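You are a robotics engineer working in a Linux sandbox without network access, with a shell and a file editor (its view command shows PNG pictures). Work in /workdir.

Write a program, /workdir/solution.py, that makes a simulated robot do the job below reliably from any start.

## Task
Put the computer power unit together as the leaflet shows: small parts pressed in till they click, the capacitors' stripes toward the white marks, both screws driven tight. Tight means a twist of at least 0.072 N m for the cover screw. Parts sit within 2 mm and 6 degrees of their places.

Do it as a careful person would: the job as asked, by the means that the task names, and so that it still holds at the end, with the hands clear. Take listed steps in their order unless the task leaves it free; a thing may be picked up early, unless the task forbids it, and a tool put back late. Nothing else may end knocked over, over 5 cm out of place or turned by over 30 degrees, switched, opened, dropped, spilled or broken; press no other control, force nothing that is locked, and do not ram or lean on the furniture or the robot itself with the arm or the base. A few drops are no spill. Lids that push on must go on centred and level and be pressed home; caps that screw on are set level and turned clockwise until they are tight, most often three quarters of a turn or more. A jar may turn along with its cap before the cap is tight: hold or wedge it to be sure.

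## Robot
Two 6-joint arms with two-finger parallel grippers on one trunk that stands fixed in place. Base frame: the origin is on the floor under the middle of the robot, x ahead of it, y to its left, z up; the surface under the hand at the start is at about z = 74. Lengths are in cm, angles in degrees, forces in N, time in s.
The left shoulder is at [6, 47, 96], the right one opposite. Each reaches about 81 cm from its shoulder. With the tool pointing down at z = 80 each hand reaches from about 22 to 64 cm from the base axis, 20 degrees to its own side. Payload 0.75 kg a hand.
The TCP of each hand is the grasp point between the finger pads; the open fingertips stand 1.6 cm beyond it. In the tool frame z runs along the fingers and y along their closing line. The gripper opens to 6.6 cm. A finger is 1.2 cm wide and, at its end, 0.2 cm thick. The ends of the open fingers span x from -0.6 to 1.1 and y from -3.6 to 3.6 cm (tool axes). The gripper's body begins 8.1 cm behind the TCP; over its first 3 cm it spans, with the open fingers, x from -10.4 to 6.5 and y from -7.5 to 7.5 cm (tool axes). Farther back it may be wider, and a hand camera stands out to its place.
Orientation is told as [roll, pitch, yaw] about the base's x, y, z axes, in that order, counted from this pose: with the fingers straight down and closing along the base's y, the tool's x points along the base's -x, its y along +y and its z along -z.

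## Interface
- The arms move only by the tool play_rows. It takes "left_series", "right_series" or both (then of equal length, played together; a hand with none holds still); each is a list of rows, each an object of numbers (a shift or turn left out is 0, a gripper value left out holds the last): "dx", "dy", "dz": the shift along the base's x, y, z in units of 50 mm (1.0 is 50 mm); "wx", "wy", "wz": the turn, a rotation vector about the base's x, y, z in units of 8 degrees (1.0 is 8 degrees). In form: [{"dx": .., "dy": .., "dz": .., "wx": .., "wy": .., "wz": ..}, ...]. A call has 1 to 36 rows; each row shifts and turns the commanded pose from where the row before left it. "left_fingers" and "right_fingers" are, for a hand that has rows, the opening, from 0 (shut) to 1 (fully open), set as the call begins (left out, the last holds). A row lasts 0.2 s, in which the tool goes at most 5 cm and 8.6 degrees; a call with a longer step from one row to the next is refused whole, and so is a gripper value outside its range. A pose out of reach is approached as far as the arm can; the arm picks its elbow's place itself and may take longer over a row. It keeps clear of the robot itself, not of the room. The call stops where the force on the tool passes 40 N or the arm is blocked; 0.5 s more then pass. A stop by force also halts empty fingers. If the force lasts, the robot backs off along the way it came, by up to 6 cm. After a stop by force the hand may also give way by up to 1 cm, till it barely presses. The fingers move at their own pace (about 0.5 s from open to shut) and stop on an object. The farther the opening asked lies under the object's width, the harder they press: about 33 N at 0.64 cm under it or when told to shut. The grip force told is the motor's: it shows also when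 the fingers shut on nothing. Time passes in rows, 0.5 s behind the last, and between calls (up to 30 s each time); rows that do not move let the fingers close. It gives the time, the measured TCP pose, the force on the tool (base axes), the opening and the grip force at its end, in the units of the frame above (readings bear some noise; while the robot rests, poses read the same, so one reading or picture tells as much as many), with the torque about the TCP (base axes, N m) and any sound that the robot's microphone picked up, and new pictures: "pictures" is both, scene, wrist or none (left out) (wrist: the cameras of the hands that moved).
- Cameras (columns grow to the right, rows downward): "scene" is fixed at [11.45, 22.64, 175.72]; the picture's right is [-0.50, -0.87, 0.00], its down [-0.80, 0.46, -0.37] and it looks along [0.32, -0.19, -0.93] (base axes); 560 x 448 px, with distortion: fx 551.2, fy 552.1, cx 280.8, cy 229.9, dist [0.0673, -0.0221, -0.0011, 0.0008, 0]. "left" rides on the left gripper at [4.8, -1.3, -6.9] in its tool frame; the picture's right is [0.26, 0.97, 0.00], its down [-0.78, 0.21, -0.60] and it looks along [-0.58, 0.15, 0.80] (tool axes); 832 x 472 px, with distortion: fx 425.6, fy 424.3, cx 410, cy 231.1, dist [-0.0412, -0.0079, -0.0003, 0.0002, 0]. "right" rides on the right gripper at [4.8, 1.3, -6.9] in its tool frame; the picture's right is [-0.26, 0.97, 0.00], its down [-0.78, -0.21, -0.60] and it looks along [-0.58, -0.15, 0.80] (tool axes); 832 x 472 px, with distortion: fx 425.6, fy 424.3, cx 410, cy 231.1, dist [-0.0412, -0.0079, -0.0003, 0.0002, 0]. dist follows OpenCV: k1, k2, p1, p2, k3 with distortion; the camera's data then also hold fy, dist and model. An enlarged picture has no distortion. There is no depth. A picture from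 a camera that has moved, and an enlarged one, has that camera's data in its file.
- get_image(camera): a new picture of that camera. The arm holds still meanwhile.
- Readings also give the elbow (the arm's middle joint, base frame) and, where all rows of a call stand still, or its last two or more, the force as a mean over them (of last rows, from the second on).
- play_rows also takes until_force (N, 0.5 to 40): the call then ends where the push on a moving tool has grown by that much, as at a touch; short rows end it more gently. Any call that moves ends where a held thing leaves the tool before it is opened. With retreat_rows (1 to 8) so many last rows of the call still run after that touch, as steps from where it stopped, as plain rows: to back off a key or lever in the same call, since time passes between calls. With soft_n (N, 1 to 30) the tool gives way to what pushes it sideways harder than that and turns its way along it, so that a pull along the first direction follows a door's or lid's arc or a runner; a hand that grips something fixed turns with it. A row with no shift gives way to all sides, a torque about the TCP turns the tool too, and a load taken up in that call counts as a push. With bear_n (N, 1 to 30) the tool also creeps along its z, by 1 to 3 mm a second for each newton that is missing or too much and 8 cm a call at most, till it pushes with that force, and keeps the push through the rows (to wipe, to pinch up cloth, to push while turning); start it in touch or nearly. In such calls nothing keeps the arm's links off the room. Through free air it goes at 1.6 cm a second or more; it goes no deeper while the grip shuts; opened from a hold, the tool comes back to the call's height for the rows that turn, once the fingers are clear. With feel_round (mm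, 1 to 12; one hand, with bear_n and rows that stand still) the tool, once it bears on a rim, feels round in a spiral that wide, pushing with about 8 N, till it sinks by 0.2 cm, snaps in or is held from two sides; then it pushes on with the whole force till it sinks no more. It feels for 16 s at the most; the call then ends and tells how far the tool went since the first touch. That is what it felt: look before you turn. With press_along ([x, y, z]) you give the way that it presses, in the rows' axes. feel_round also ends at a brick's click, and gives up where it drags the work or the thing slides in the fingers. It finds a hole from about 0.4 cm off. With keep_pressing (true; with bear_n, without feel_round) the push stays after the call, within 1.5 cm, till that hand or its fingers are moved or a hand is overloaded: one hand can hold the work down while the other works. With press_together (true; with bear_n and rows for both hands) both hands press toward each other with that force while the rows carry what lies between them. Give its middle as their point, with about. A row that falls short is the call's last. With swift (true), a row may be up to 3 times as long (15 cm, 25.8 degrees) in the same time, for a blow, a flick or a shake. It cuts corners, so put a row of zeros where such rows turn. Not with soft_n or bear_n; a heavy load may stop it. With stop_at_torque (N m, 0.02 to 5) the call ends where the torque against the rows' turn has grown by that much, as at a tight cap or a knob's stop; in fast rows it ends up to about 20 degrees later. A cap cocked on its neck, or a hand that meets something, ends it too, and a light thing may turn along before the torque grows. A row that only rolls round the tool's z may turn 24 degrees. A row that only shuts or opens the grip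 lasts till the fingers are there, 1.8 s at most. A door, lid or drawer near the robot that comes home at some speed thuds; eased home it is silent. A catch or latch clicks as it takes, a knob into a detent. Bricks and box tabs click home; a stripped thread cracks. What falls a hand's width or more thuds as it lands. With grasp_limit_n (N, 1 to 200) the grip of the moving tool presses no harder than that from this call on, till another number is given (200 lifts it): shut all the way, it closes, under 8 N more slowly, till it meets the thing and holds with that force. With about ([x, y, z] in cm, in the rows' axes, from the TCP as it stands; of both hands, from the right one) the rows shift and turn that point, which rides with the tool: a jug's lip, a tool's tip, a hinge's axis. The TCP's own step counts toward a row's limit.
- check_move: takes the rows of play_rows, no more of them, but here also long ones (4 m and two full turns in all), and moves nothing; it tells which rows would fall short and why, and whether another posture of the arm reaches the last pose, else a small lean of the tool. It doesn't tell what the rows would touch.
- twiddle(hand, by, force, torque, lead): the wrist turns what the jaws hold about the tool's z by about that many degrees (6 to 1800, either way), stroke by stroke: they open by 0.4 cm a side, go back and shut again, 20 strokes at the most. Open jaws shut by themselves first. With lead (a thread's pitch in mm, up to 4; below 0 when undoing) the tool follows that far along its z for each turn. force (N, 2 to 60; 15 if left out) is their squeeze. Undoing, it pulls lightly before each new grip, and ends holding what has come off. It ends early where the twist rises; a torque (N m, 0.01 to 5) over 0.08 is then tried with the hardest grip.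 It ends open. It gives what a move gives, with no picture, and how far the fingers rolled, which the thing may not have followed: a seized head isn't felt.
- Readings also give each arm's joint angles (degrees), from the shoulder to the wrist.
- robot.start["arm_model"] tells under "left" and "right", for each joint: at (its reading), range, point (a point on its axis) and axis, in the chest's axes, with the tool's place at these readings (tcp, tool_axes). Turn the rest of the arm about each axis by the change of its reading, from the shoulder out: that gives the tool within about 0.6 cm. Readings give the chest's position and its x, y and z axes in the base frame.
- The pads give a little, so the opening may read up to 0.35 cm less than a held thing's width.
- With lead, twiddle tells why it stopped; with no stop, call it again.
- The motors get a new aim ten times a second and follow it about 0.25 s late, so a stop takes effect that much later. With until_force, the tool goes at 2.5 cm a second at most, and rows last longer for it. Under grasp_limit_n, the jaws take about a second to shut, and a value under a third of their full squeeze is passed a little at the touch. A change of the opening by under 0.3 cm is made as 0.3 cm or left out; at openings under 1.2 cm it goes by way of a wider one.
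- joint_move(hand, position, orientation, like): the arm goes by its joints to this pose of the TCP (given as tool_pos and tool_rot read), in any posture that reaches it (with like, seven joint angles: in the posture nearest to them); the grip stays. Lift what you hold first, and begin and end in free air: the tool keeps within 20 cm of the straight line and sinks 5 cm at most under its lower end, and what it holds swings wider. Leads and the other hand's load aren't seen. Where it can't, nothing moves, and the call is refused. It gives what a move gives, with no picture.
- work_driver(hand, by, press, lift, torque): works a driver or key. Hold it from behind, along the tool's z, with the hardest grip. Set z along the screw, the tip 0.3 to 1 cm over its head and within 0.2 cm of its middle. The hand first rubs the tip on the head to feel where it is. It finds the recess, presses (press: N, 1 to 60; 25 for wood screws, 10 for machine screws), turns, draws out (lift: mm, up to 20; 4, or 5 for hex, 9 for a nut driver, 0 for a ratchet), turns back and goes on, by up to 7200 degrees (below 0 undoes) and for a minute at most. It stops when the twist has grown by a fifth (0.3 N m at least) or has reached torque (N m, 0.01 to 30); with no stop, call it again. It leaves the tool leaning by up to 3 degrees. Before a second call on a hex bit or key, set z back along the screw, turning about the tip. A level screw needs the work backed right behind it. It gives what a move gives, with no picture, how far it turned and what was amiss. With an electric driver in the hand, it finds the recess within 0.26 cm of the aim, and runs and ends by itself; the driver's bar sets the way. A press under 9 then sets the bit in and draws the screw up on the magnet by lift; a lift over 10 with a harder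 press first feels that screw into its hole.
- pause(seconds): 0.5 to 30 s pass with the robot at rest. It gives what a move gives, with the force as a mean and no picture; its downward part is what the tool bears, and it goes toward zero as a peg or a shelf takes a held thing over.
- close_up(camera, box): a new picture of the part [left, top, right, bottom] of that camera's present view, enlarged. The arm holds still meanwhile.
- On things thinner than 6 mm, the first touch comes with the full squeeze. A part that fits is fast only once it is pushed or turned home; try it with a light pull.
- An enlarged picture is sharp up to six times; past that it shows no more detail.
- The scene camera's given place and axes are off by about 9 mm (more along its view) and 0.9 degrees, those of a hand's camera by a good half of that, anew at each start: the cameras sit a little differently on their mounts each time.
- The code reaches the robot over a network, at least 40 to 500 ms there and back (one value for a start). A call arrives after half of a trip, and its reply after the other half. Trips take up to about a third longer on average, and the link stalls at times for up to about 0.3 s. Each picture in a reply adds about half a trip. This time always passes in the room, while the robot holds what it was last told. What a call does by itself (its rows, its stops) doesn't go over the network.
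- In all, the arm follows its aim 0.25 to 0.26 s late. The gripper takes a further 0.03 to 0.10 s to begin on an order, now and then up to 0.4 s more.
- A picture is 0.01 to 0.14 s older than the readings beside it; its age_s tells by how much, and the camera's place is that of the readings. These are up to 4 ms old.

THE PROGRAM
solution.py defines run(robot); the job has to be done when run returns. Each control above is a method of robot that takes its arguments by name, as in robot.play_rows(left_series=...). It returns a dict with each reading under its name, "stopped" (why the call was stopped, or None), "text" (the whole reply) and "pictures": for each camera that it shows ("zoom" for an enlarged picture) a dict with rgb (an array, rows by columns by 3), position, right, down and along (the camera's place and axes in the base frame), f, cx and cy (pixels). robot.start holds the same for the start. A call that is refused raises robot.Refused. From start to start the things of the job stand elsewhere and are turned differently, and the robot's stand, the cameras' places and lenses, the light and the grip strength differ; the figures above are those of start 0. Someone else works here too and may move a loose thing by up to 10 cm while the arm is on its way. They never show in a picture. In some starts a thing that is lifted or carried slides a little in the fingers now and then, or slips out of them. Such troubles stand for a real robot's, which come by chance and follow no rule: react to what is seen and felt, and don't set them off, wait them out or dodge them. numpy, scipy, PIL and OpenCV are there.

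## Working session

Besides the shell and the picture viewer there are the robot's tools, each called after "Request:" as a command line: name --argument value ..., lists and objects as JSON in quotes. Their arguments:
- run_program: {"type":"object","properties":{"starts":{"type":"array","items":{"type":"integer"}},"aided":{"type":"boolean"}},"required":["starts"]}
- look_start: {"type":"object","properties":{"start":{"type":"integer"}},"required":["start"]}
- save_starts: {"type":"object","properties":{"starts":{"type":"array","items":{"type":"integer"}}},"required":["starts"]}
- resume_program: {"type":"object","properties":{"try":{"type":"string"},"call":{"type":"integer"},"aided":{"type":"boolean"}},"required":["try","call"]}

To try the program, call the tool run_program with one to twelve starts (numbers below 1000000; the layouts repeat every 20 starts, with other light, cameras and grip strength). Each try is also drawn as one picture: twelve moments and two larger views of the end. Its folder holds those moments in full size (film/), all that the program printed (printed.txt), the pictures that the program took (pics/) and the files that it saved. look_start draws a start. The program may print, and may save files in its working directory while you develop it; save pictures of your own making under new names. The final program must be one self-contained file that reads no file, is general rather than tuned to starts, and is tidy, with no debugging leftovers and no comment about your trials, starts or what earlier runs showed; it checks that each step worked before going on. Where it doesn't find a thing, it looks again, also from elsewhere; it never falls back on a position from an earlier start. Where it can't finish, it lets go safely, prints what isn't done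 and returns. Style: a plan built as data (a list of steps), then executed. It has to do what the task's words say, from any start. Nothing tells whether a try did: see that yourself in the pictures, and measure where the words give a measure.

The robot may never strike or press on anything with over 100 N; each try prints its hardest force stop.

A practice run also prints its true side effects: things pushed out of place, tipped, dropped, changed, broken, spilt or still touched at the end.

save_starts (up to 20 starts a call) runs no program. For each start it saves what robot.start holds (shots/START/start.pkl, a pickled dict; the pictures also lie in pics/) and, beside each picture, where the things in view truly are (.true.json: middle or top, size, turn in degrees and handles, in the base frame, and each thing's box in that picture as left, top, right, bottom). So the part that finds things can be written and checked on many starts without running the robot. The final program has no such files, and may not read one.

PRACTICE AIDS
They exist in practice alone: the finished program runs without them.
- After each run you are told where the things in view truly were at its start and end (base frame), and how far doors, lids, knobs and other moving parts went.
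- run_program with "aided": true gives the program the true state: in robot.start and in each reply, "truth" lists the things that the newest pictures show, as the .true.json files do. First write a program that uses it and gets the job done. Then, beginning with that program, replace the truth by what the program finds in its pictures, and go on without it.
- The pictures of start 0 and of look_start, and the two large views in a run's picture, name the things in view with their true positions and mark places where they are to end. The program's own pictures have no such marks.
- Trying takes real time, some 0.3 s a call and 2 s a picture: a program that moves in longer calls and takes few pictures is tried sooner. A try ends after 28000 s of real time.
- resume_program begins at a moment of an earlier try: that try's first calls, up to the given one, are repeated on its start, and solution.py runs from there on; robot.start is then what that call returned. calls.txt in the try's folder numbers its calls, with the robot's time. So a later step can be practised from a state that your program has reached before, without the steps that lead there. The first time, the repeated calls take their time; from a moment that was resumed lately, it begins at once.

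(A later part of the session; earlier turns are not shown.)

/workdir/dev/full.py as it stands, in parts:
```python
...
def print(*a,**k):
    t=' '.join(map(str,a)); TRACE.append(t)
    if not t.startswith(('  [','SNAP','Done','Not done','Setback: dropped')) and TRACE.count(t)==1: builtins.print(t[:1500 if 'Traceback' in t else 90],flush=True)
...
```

Request:
run_program --starts '[141,142,143,144,145,146,147,148,149,150,151,152]'

```text
start 141: the program ran to its end; ended at 2886 s after 1392 calls; force stops 0; side effects: none; picture: runs/067_start141/film.png
truly, at the start (base frame, cm): supply board middle [38.5, 27.6, 78.6], turned -90.0 degrees; case fan middle [35.8, 47.6, 79.2], turned 83.0 degrees; supply cover middle [38.6, -16.2, 79.8], turned -81.0 degrees; ceramic fuse middle [21.0, 27.5, 76.3], turned -90.0 degrees; copper choke middle [43.1, 43.4, 75.8], turned -118.0 degrees; control card middle [21.0, 37.0, 77.8], turned -90.0 degrees; capacitor middle [31.9, -3.6, 76.3], turned -26.0 degrees; capacitor middle [37.4, 37.0, 76.3], turned 93.0 degrees; cover screw middle [23.8, 26.3, 75.5], turned 138.0 degrees; cover screw middle [47.0, 16.2, 75.5], turned -18.0 degrees; steel supply case middle [33.5, 10.4, 79.3], turned -90.0 degrees; cross screwdriver middle [23.8, -20.9, 85.4], turned -114.0 degrees; brown work board middle [32.5, 10.5, 78.3], turned -90.0 degrees; power unit leaflet middle [63.6, 7.0, 87.3], turned -91.0 degrees
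truly, at the end (base frame, cm): supply cover middle [33.5, 10.6, 80.5], turned 90.0 degrees; cover screw middle [38.4, 4.1, 83.3], turned 100.0 degrees; cover screw middle [28.8, 16.9, 83.3], turned 86.0 degrees; cross screwdriver middle [23.3, -20.7, 85.4], turned -66.0 degrees; replacement battery middle [41.5, -63.5, 74.9], turned 2.0 degrees
Done: look the bench over.
Done: have the screws within reach.
Done: set the supply board on its pegs.
Done: press in the fuse.
Done: press in the choke.
Done: press in the control card.
Done: press in the first capacitor.
Done: press in the second capacitor.
Done: slide in the fan.
Done: have the screws within reach still.
Done: put on the cover.
Setback: the screw 1 is not where it was.
Done: set the first screw in its hole and run it down.
Done: set the second screw in its hole and run it down.
Done: drive the first screw tight.
Done: drive the second screw tight.
Done: put the driver back.

start 142: the program ran to its end; ended at 2962 s after 1456 calls; force stops 0; side effects: none; picture: runs/067_start142/film.png
truly, at the start (base frame, cm): supply board middle [43.5, 17.6, 78.6], turned -90.0 degrees; case fan middle [28.0, 35.8, 79.2], turned -114.0 degrees; supply cover middle [42.5, -19.0, 79.8], turned -90.0 degrees; ceramic fuse middle [26.0, 17.5, 76.3], turned -90.0 degrees; copper choke middle [33.2, 18.2, 76.0], turned -54.0 degrees; control card middle [26.0, 27.0, 77.8], turned -90.0 degrees; capacitor middle [50.9, -0.2, 76.3], turned -7.0 degrees; capacitor middle [24.9, 12.5, 76.3], turned -16.0 degrees; cover screw middle [25.8, -23.8, 75.5], turned -151.0 degrees; cover screw middle [50.5, 5.4, 75.5], turned -16.0 degrees; cross screwdriver middle [28.8, -30.9, 85.4], turned -115.0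 degrees; steel supply case middle [38.5, 0.4, 79.3], turned -90.0 degrees; brown work board middle [37.5, 0.5, 78.3], turned -90.0 degrees; power unit leaflet middle [65.1, -12.2, 87.3], turned -92.0 degrees
truly, at the end (base frame, cm): supply board middle [38.5, 1.2, 78.3], turned -90.0 degrees; case fan middle [36.4, -5.6, 79.4], turned -90.0 degrees; supply cover middle [38.5, 0.4, 80.5], turned 90.0 degrees; cover screw middle [43.3, -5.9, 83.3], turned -100.0 degrees; cover screw middle [33.7, 6.9, 83.3], turned 99.0 degrees; cross screwdriver middle [28.7, -30.7, 85.4], turned -86.0 degrees
Done: look the bench over.
Done: have the screws within reach.
Done: set the supply board on its pegs.
Done: press in the fuse.
Done: press in the choke.
Done: press in the control card.
Done: press in the first capacitor.
Done: press in the second capacitor.
Done: slide in the fan.
Done: have the screws within reach still.
Done: put on the cover.
Done: set the first screw in its hole and run it down.
Done: set the second screw in its hole and run it down.
Done: drive the first screw tight.
Done: drive the second screw tight.
Done: put the driver back.

start 143: the program ran to its end; ended at 2864 s after 1459 calls; force stops 0; side effects: none; picture: runs/067_start143/film.png
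truly, at the start (base frame, cm): supply board middle [48.5, 17.6, 78.6], turned -90.0 degrees; case fan middle [54.3, 34.2, 79.2], turned 23.0 degrees; supply cover middle [46.1, -28.3, 79.8], turned -96.0 degrees; ceramic fuse middle [31.0, 17.5, 76.3], turned -90.0 degrees; copper choke middle [41.6, 38.3, 75.8], turned 163.0 degrees; control card middle [31.0, 27.0, 77.8], turned -90.0 degrees; capacitor middle [32.6, -9.6, 76.3], turned 2.0 degrees; capacitor middle [39.2, 20.8, 76.3], turned 6.0 degrees; cover screw middle [28.8, -19.7, 75.5], turned 155.0 degrees; cover screw middle [35.2, -24.7, 75.5], turned -47.0 degrees; cross screwdriver middle [33.8, -30.9, 85.4], turned -114.0 degrees; steel supply case middle [43.5, 0.4, 79.3], turned -90.0 degrees; brown work board middle [42.5, 0.5, 78.3], turned -90.0 degrees; power unit leaflet middle [71.0, -3.4, 87.3], turned -86.0 degrees
truly, at the end (base frame, cm): supply cover middle [43.5, 0.5, 80.5], turned 90.0 degrees; cross screwdriver middle [33.9, -30.9, 85.4], turned -105.0 degrees
Done: look the bench over.
Done: have the screws within reach.
Done: set the supply board on its pegs.
Done: press in the fuse.
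Done: press in the choke.
Done: press in the control card.
Done: press in the first capacitor.
Done: press in the second capacitor.
Done: slide in the fan.
Done: have the screws within reach still.
Done: put on the cover.
Done: set the first screw in its hole and run it down.
Done: set the second screw in its hole and run it down.
Done: drive the first screw tight.
Done: drive the second screw tight.
Done: put the driver back.

start 144: the program ran to its end; ended at 2982 s after 1420 calls; force stops 0; side effects: none; picture: runs/067_start144/film.png
truly, at the start (base frame, cm): supply board middle [48.5, 22.6, 78.6], turned -90.0 degrees; case fan middle [52.9, 42.1, 79.2], turned 115.0 degrees; supply cover middle [46.7, -15.0, 79.8], turned 78.0 degrees; ceramic fuse middle [31.0, 22.5, 76.3], turned -90.0 degrees; copper choke middle [30.1, 17.8, 75.8], turned 154.0 degrees; control card middle [31.0, 32.0, 77.8], turned -90.0 degrees; capacitor middle [44.0, 40.7, 76.3], turned -24.0 degrees; capacitor middle [55.6, 2.4, 76.3], turned 176.0 degrees; cover screw middle [29.6, -9.6, 75.5], turned -125.0 degrees; cover screw middle [29.2, 4.5, 75.5], turned 71.0 degrees; cross screwdriver middle [33.8, -25.9, 85.4], turned -115.0 degrees; steel supply case middle [43.5, 5.4, 79.3], turned -90.0 degrees; brown work board middle [42.5, 5.5, 78.3], turned -90.0 degrees; power unit leaflet middle [73.3, -0.9, 87.3], turned -91.0 degrees
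truly, at the end (base frame, cm): supply board middle [43.6, 6.2, 78.3], turned -90.0 degrees; case fan middle [41.3, -0.5, 79.4], turned -90.0 degrees; supply cover middle [43.5, 5.5, 80.5], turned 90.0 degrees; cover screw middle [48.3, -0.9, 83.3], turned -26.0 degrees; cross screwdriver middle [33.8, -25.9, 85.4], turned -108.0 degrees
Done: look the bench over.
Done: have the screws within reach.
Done: set the supply board on its pegs.
Done: press in the fuse.
Done: press in the choke.
Done: press in the control card.
Done: press in the first capacitor.
Done: press in the second capacitor.
Done: slide in the fan.
Done: have the screws within reach still.
Done: put on the cover.
Done: set the first screw in its hole and run it down.
Done: set the second screw in its hole and run it down.
Done: drive the first screw tight.
Done: drive the second screw tight.
Done: put the driver back.

start 145: the program ran to its end; ended at 2604 s after 1389 calls; force stops 0; side effects: none; picture: runs/067_start145/film.png
truly, at the start (base frame, cm): supply board middle [53.5, 17.6, 78.6], turned -90.0 degrees; case fan middle [50.9, 33.6, 79.2], turned -121.0 degrees; supply cover middle [52.7, -22.7, 79.8], turned -78.0 degrees; ceramic fuse middle [36.0, 17.5, 76.3], turned -90.0 degrees; copper choke middle [38.1, 6.1, 75.8], turned -46.0 degrees; control card middle [36.0, 27.0, 77.8], turned -90.0 degrees; capacitor middle [42.1, 32.8, 76.3], turned -177.0 degrees; capacitor middle [35.7, 1.5, 76.3], turned 126.0 degrees; cover screw middle [35.7, 10.1, 75.5], turned 67.0 degrees; cover screw middle [43.0, -10.9, 75.5], turned -112.0 degrees; cross screwdriver middle [38.8, -30.9, 85.4], turned -115.0 degrees; steel supply case middle [48.5, 0.4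, 79.3], turned -90.0 degrees; brown work board middle [47.5, 0.5, 78.3], turned -90.0 degrees
truly, at the end (base frame, cm): case fan middle [46.3, -5.5, 79.4], turned -90.0 degrees; supply cover middle [48.5, 0.5, 80.5], turned 90.0 degrees; cover screw middle [43.7, 6.9, 83.3], turned 162.0 degrees; cover screw middle [53.3, -5.9, 83.3], turned -166.0 degrees; cross screwdriver middle [38.5, -31.2, 85.4], turned -95.0 degrees
Done: look the bench over.
Done: have the screws within reach.
Done: set the supply board on its pegs.
Done: press in the fuse.
Done: press in the choke.
Done: press in the control card.
Done: press in the first capacitor.
Done: press in the second capacitor.
Done: slide in the fan.
Done: have the screws within reach still.
Done: put on the cover.
Done: set the first screw in its hole and run it down.
Done: set the second screw in its hole and run it down.
Done: drive the first screw tight.
Done: drive the second screw tight.
Done: put the driver back.

start 146: the program ran to its end; ended at 2876 s after 1450 calls; force stops 0; side effects: none; picture: runs/067_start146/film.png
truly, at the start (base frame, cm): supply board middle [43.5, 17.6, 78.6], turned -90.0 degrees; case fan middle [47.5, 34.8, 79.2], turned -138.0 degrees; supply cover middle [42.5, -19.0, 79.8], turned -90.0 degrees; ceramic fuse middle [26.0, 17.5, 76.3], turned -90.0 degrees; copper choke middle [31.9, 32.5, 75.8], turned -83.0 degrees; control card middle [26.0, 27.0, 77.8], turned -90.0 degrees; capacitor middle [43.6, 10.5, 76.3], turned -108.0 degrees; capacitor middle [50.6, -2.2, 76.3], turned -45.0 degrees; cover screw middle [26.0, -16.5, 75.5], turned -104.0 degrees; cover screw middle [29.7, 10.5, 75.5], turned -167.0 degrees; cross screwdriver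 middle [28.8, -30.9, 85.4], turned -115.0 degrees; steel supply case middle [38.5, 0.4, 79.3], turned -90.0 degrees; brown work board middle [37.5, 0.5, 78.3], turned -90.0 degrees; power unit leaflet middle [64.9, -9.3, 87.3], turned -91.0 degrees
truly, at the end (base frame, cm): supply cover middle [38.5, 0.5, 80.5], turned -90.0 degrees; cover screw middle [33.7, 6.9, 83.3], turned -47.0 degrees; cover screw middle [43.3, -5.9, 83.3], turned -117.0 degrees; cross screwdriver middle [28.8, -31.0, 85.4], turned -111.0 degrees
Done: look the bench over.
Done: have the screws within reach.
Done: set the supply board on its pegs.
Done: press in the fuse.
Done: press in the choke.
Done: press in the control card.
Done: press in the first capacitor.
Done: press in the second capacitor.
Done: slide in the fan.
Done: have the screws within reach still.
Done: put on the cover.
Done: set the first screw in its hole and run it down.
Done: set the second screw in its hole and run it down.
Done: drive the first screw tight.
Done: drive the second screw tight.
Done: put the driver back.

start 147: the program ran to its end; ended at 2680 s after 1405 calls; force stops 0; side effects: none; picture: runs/067_start147/film.png
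truly, at the start (base frame, cm): supply board middle [43.5, 17.6, 78.6], turned -90.0 degrees; case fan middle [32.2, 37.4, 79.2], turned 116.0 degrees; supply cover middle [43.7, -20.3, 79.8], turned 88.0 degrees; ceramic fuse middle [26.0, 17.5, 76.3], turned -90.0 degrees; copper choke middle [41.7, 31.6, 75.8], turned 78.0 degrees; control card middle [26.0, 27.0, 77.8], turned -90.0 degrees; capacitor middle [50.8, 0.8, 76.3], turned 128.0 degrees; capacitor middle [26.5, -8.0, 76.3], turned -51.0 degrees; cover screw middle [30.7, -24.4, 75.5], turned -160.0 degrees; cover screw middle [27.8, -2.5, 75.5], turned -134.0 degrees; cross screwdriver middle [28.8, -30.9, 85.4], turned -115.0 degrees; steel supply case middle [38.5, 0.4, 79.3], turned -90.0 degrees; brown work board middle [37.5, 0.5, 78.3], turned -90.0 degrees; power unit leaflet middle [67.4, -0.4, 87.3], turned -93.0 degrees
truly, at the end (base frame, cm): supply cover middle [38.6, 0.4, 80.5], turned 90.0 degrees; cover screw middle [33.7, 6.8, 83.3], turned 50.0 degrees; cover screw middle [43.3, -6.0, 83.3], turned 70.0 degrees; cross screwdriver middle [28.9, -30.9, 85.4], turned -119.0 degrees
Done: look the bench over.
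Done: have the screws within reach.
Done: set the supply board on its pegs.
Done: press in the fuse.
Done: press in the choke.
Done: press in the control card.
Done: press in the first capacitor.
Done: press in the second capacitor.
Done: slide in the fan.
Done: have the screws within reach still.
Done: put on the cover.
Done: set the first screw in its hole and run it down.
Done: set the second screw in its hole and run it down.
Done: drive the first screw tight.
Done: drive the second screw tight.
Done: put the driver back.

start 148: the program ran to its end; ended at 4263 s after 2112 calls; force stops 1, the hardest at 40 N; side effects: none; picture: runs/067_start148/film.png
truly, at the start (base frame, cm): supply board middle [53.5, 17.6, 78.6], turned -90.0 degrees; case fan middle [59.5, 25.3, 79.2], turned -94.0 degrees; supply cover middle [52.6, -28.7, 79.8], turned -8.0 degrees; ceramic fuse middle [36.0, 17.5, 76.3], turned -90.0 degrees; copper choke middle [34.1, -1.3, 75.8], turned -50.0 degrees; control card middle [36.0, 27.0, 77.8], turned -90.0 degrees; capacitor middle [48.5, 37.0, 76.3], turned 141.0 degrees; capacitor middle [38.0, -6.0, 76.3], turned 120.0 degrees; cover screw middle [37.3, -2.7, 75.5], turned 144.0 degrees; cover screw middle [40.3, 11.5, 75.5], turned -148.0 degrees; cross screwdriver middle [38.8, -30.9, 85.4], turned -114.0 degrees; steel supply case middle [48.5, 0.4, 79.3], turned -90.0 degrees; brown work board middle [47.5, 0.5, 78.3], turned -90.0 degrees
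truly, at the end (base frame, cm): case fan middle [46.4, -5.5, 79.4], turned -90.0 degrees; supply cover middle [48.5, 0.6, 80.5], turned -90.0 degrees; cover screw middle [53.4, -5.9, 83.3], turned -79.0 degrees; cross screwdriver middle [38.9, -30.8, 85.4], turned -119.0 degrees
Done: look the bench over.
Done: have the screws within reach.
Done: set the supply board on its pegs.
Done: press in the fuse.
Setback: the left hand was stopped on its way.
Setback: the left hand was stopped on its way.
Done: press in the choke.
Done: press in the control card.
Done: press in the first capacitor.
Setback: the capacitor 2 has not clicked.
Setback: the capacitor 2 has turned in its ring.
Setback: the capacitor 2 is not where it was.
Done: press in the second capacitor.
Done: slide in the fan.
Done: have the screws within reach still.
Done: put on the cover.
Done: set the first screw in its hole and run it down.
Done: set the second screw in its hole and run it down.
Done: drive the first screw tight.
Done: drive the second screw tight.
Done: put the driver back.

start 149: the program ran to its end; ended at 3171 s after 1671 calls; force stops 0; side effects: none; picture: runs/067_start149/film.png
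truly, at the start (base frame, cm): supply board middle [53.5, 17.6, 78.6], turned -90.0 degrees; case fan middle [51.4, 34.7, 79.2], turned -159.0 degrees; supply cover middle [54.4, -25.4, 79.8], turned -90.0 degrees; ceramic fuse middle [36.0, 17.5, 76.3], turned -90.0 degrees; copper choke middle [43.3, 29.9, 75.8], turned 142.0 degrees; control card middle [36.0, 27.0, 77.8], turned -90.0 degrees; capacitor middle [34.0, 34.7, 76.3], turned 161.0 degrees; capacitor middle [44.3, 21.7, 76.3], turned -12.0 degrees; cover screw middle [41.6, -27.0, 75.5], turned -56.0 degrees; cover screw middle [34.8, -3.8, 75.5], turned -161.0 degrees; cross screwdriver middle [38.8, -30.9, 85.4], turned -114.0 degrees; steel supply case middle [48.5, 0.4, 79.3], turned -90.0 degrees; brown work board middle [47.5, 0.5, 78.3], turned -90.0 degrees
truly, at the end (base frame, cm): case fan middle [46.2, -5.5, 79.4], turned -90.0 degrees; supply cover middle [48.5, 0.5, 80.5], turned 90.0 degrees; cross screwdriver middle [38.5, -30.7, 85.4], turned -92.0 degrees
Done: look the bench over.
Done: have the screws within reach.
Done: set the supply board on its pegs.
Done: press in the fuse.
Done: press in the choke.
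Done: press in the control card.
Done: press in the first capacitor.
Done: press in the second capacitor.
Done: slide in the fan.
Done: have the screws within reach still.
Done: put on the cover.
Done: set the first screw in its hole and run it down.
Setback: the fingers did not close on the screw 2.
Done: set the second screw in its hole and run it down.
Setback: the driver does not find the recess.
Done: drive the first screw tight.
Setback: the driver has turned in the fingers.
Done: drive the second screw tight.
Done: put the driver back.

start 150: the program ran to its end; ended at 2771 s after 1393 calls; force stops 0; side effects: none; picture: runs/067_start150/film.png
truly, at the start (base frame, cm): supply board middle [48.5, 22.6, 78.6], turned -90.0 degrees; case fan middle [33.2, 38.1, 79.2], turned 67.0 degrees; supply cover middle [47.5, -14.0, 79.8], turned -90.0 degrees; ceramic fuse middle [31.0, 22.5, 76.3], turned -90.0 degrees; copper choke middle [55.7, 33.3, 75.8], turned 145.0 degrees; control card middle [31.0, 32.0, 77.8], turned -90.0 degrees; capacitor middle [33.4, -4.5, 76.3], turned -128.0 degrees; capacitor middle [55.2, -0.6, 76.3], turned -39.0 degrees; cover screw middle [32.0, 10.7, 75.5], turned 115.0 degrees; cover screw middle [37.7, -9.8, 75.5], turned -28.0 degrees; cross screwdriver middle [33.8, -25.9, 85.4], turned -115.0 degrees; steel supply case middle [43.5, 5.4, 79.3], turned -90.0 degrees; brown work board middle [42.5, 5.5, 78.3], turned -90.0 degrees; power unit leaflet middle [72.3, 3.2, 87.3], turned -91.0 degrees
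truly, at the end (base frame, cm): case fan middle [41.3, -0.5, 79.4], turned -90.0 degrees; supply cover middle [43.5, 5.5, 80.5], turned -90.0 degrees; cover screw middle [48.3, -0.9, 83.3], turned 159.0 degrees; cover screw middle [38.8, 11.9, 83.3], turned -80.0 degrees; cross screwdriver middle [33.9, -25.8, 85.4], turned -101.0 degrees
Done: look the bench over.
Done: have the screws within reach.
Done: set the supply board on its pegs.
Done: press in the fuse.
Done: press in the choke.
Done: press in the control card.
Setback: the left hand was stopped short of its goal.
Done: press in the first capacitor.
Done: press in the second capacitor.
Done: slide in the fan.
Done: have the screws within reach still.
Done: put on the cover.
Done: set the first screw in its hole and run it down.
Done: set the second screw in its hole and run it down.
Done: drive the first screw tight.
Done: drive the second screw tight.
Done: put the driver back.

start 151: the program ran to its end; ended at 3109 s after 1310 calls; force stops 0; side effects: none; picture: runs/067_start151/film.png
truly, at the start (base frame, cm): supply board middle [43.5, 27.6, 78.6], turned -90.0 degrees; case fan middle [52.0, 39.8, 79.2], turned 3.0 degrees; supply cover middle [42.5, -9.0, 79.8], turned -90.0 degrees; ceramic fuse middle [26.0, 27.5, 76.3], turned -90.0 degrees; copper choke middle [41.5, 44.1, 75.8], turned -170.0 degrees; control card middle [26.0, 37.0, 77.8], turned -90.0 degrees; capacitor middle [26.4, 42.1, 76.3], turned 83.0 degrees; capacitor middle [46.7, 46.3, 76.3], turned -99.0 degrees; cover screw middle [29.2, 16.6, 75.5], turned 60.0 degrees; cover screw middle [35.5, -18.4, 75.5], turned 143.0 degrees; steel supply case middle [38.5, 10.4, 79.3], turned -90.0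 degrees; cross screwdriver middle [28.8, -20.9, 85.4], turned -115.0 degrees; brown work board middle [37.5, 10.5, 78.3], turned -90.0 degrees; power unit leaflet middle [67.1, 13.3, 87.3], turned -85.0 degrees
truly, at the end (base frame, cm): supply cover middle [38.5, 10.4, 80.5], turned -90.0 degrees; cover screw middle [33.7, 16.9, 83.3], turned 144.0 degrees; cover screw middle [43.3, 4.1, 83.3], turned -49.0 degrees; cross screwdriver middle [29.0, -21.0, 85.4], turned -117.0 degrees; replacement battery middle [46.5, -63.5, 74.9], turned 2.0 degrees
Done: look the bench over.
Done: have the screws within reach.
Done: set the supply board on its pegs.
Done: press in the fuse.
Setback: the choke is not where it was.
Done: press in the choke.
Done: press in the control card.
Done: press in the first capacitor.
Done: press in the second capacitor.
Done: slide in the fan.
Done: have the screws within reach still.
Done: put on the cover.
Done: set the first screw in its hole and run it down.
Setback: the left hand was stopped short of its goal.
Setback: the left hand was stopped short of its goal.
Setback: the left hand was stopped short of its goal.
Setback: the left hand was stopped short of its goal.
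Could not set the second screw in its hole and run it down: the left hand was stopped short of its goal.
Not done: set the second screw in its hole and run it down; drive the first screw tight; drive the second screw tight; put the driver back.

start 152: the program ran to its end; ended at 3318 s after 1753 calls; force stops 0; side effects: none; picture: runs/067_start152/film.png
truly, at the start (base frame, cm): supply board middle [53.5, 17.6, 78.6], turned -90.0 degrees; case fan middle [52.7, 37.8, 79.2], turned 86.0 degrees; supply cover middle [52.5, -19.0, 79.8], turned -90.0 degrees; ceramic fuse middle [36.0, 17.5, 76.3], turned -90.0 degrees; copper choke middle [38.0, 6.5, 75.8], turned 85.0 degrees; control card middle [36.0, 27.0, 77.8], turned -90.0 degrees; capacitor middle [44.2, 34.4, 76.3], turned 72.0 degrees; capacitor middle [35.5, 1.0, 76.3], turned 13.0 degrees; cover screw middle [35.4, -24.0, 75.5], turned -102.0 degrees; cross screwdriver middle [38.8, -30.9, 85.4], turned -115.0 degrees; steel supply case middle [48.5, 0.4, 79.3], turned -90.0 degrees; brown work board middle [47.5, 0.5, 78.3], turned -90.0 degrees
truly, at the end (base frame, cm): case fan middle [46.4, -5.6, 79.4], turned -90.0 degrees; supply cover middle [48.5, 0.4, 80.5], turned -90.0 degrees; cover screw middle [53.3, -6.0, 83.3], turned -118.0 degrees; cross screwdriver middle [38.7, -31.2, 85.4], turned -66.0 degrees
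Done: look the bench over.
Done: have the screws within reach.
Done: set the supply board on its pegs.
Done: press in the fuse.
Done: press in the choke.
Done: press in the control card.
Setback: the capacitor 1 has turned in its ring.
Done: press in the first capacitor.
Setback: the capacitor 2 is not where it was.
Done: press in the second capacitor.
Done: slide in the fan.
Done: have the screws within reach still.
Done: put on the cover.
Done: set the first screw in its hole and run it down.
Done: set the second screw in its hole and run it down.
Done: drive the first screw tight.
Done: drive the second screw tight.
Done: put the driver back.
```

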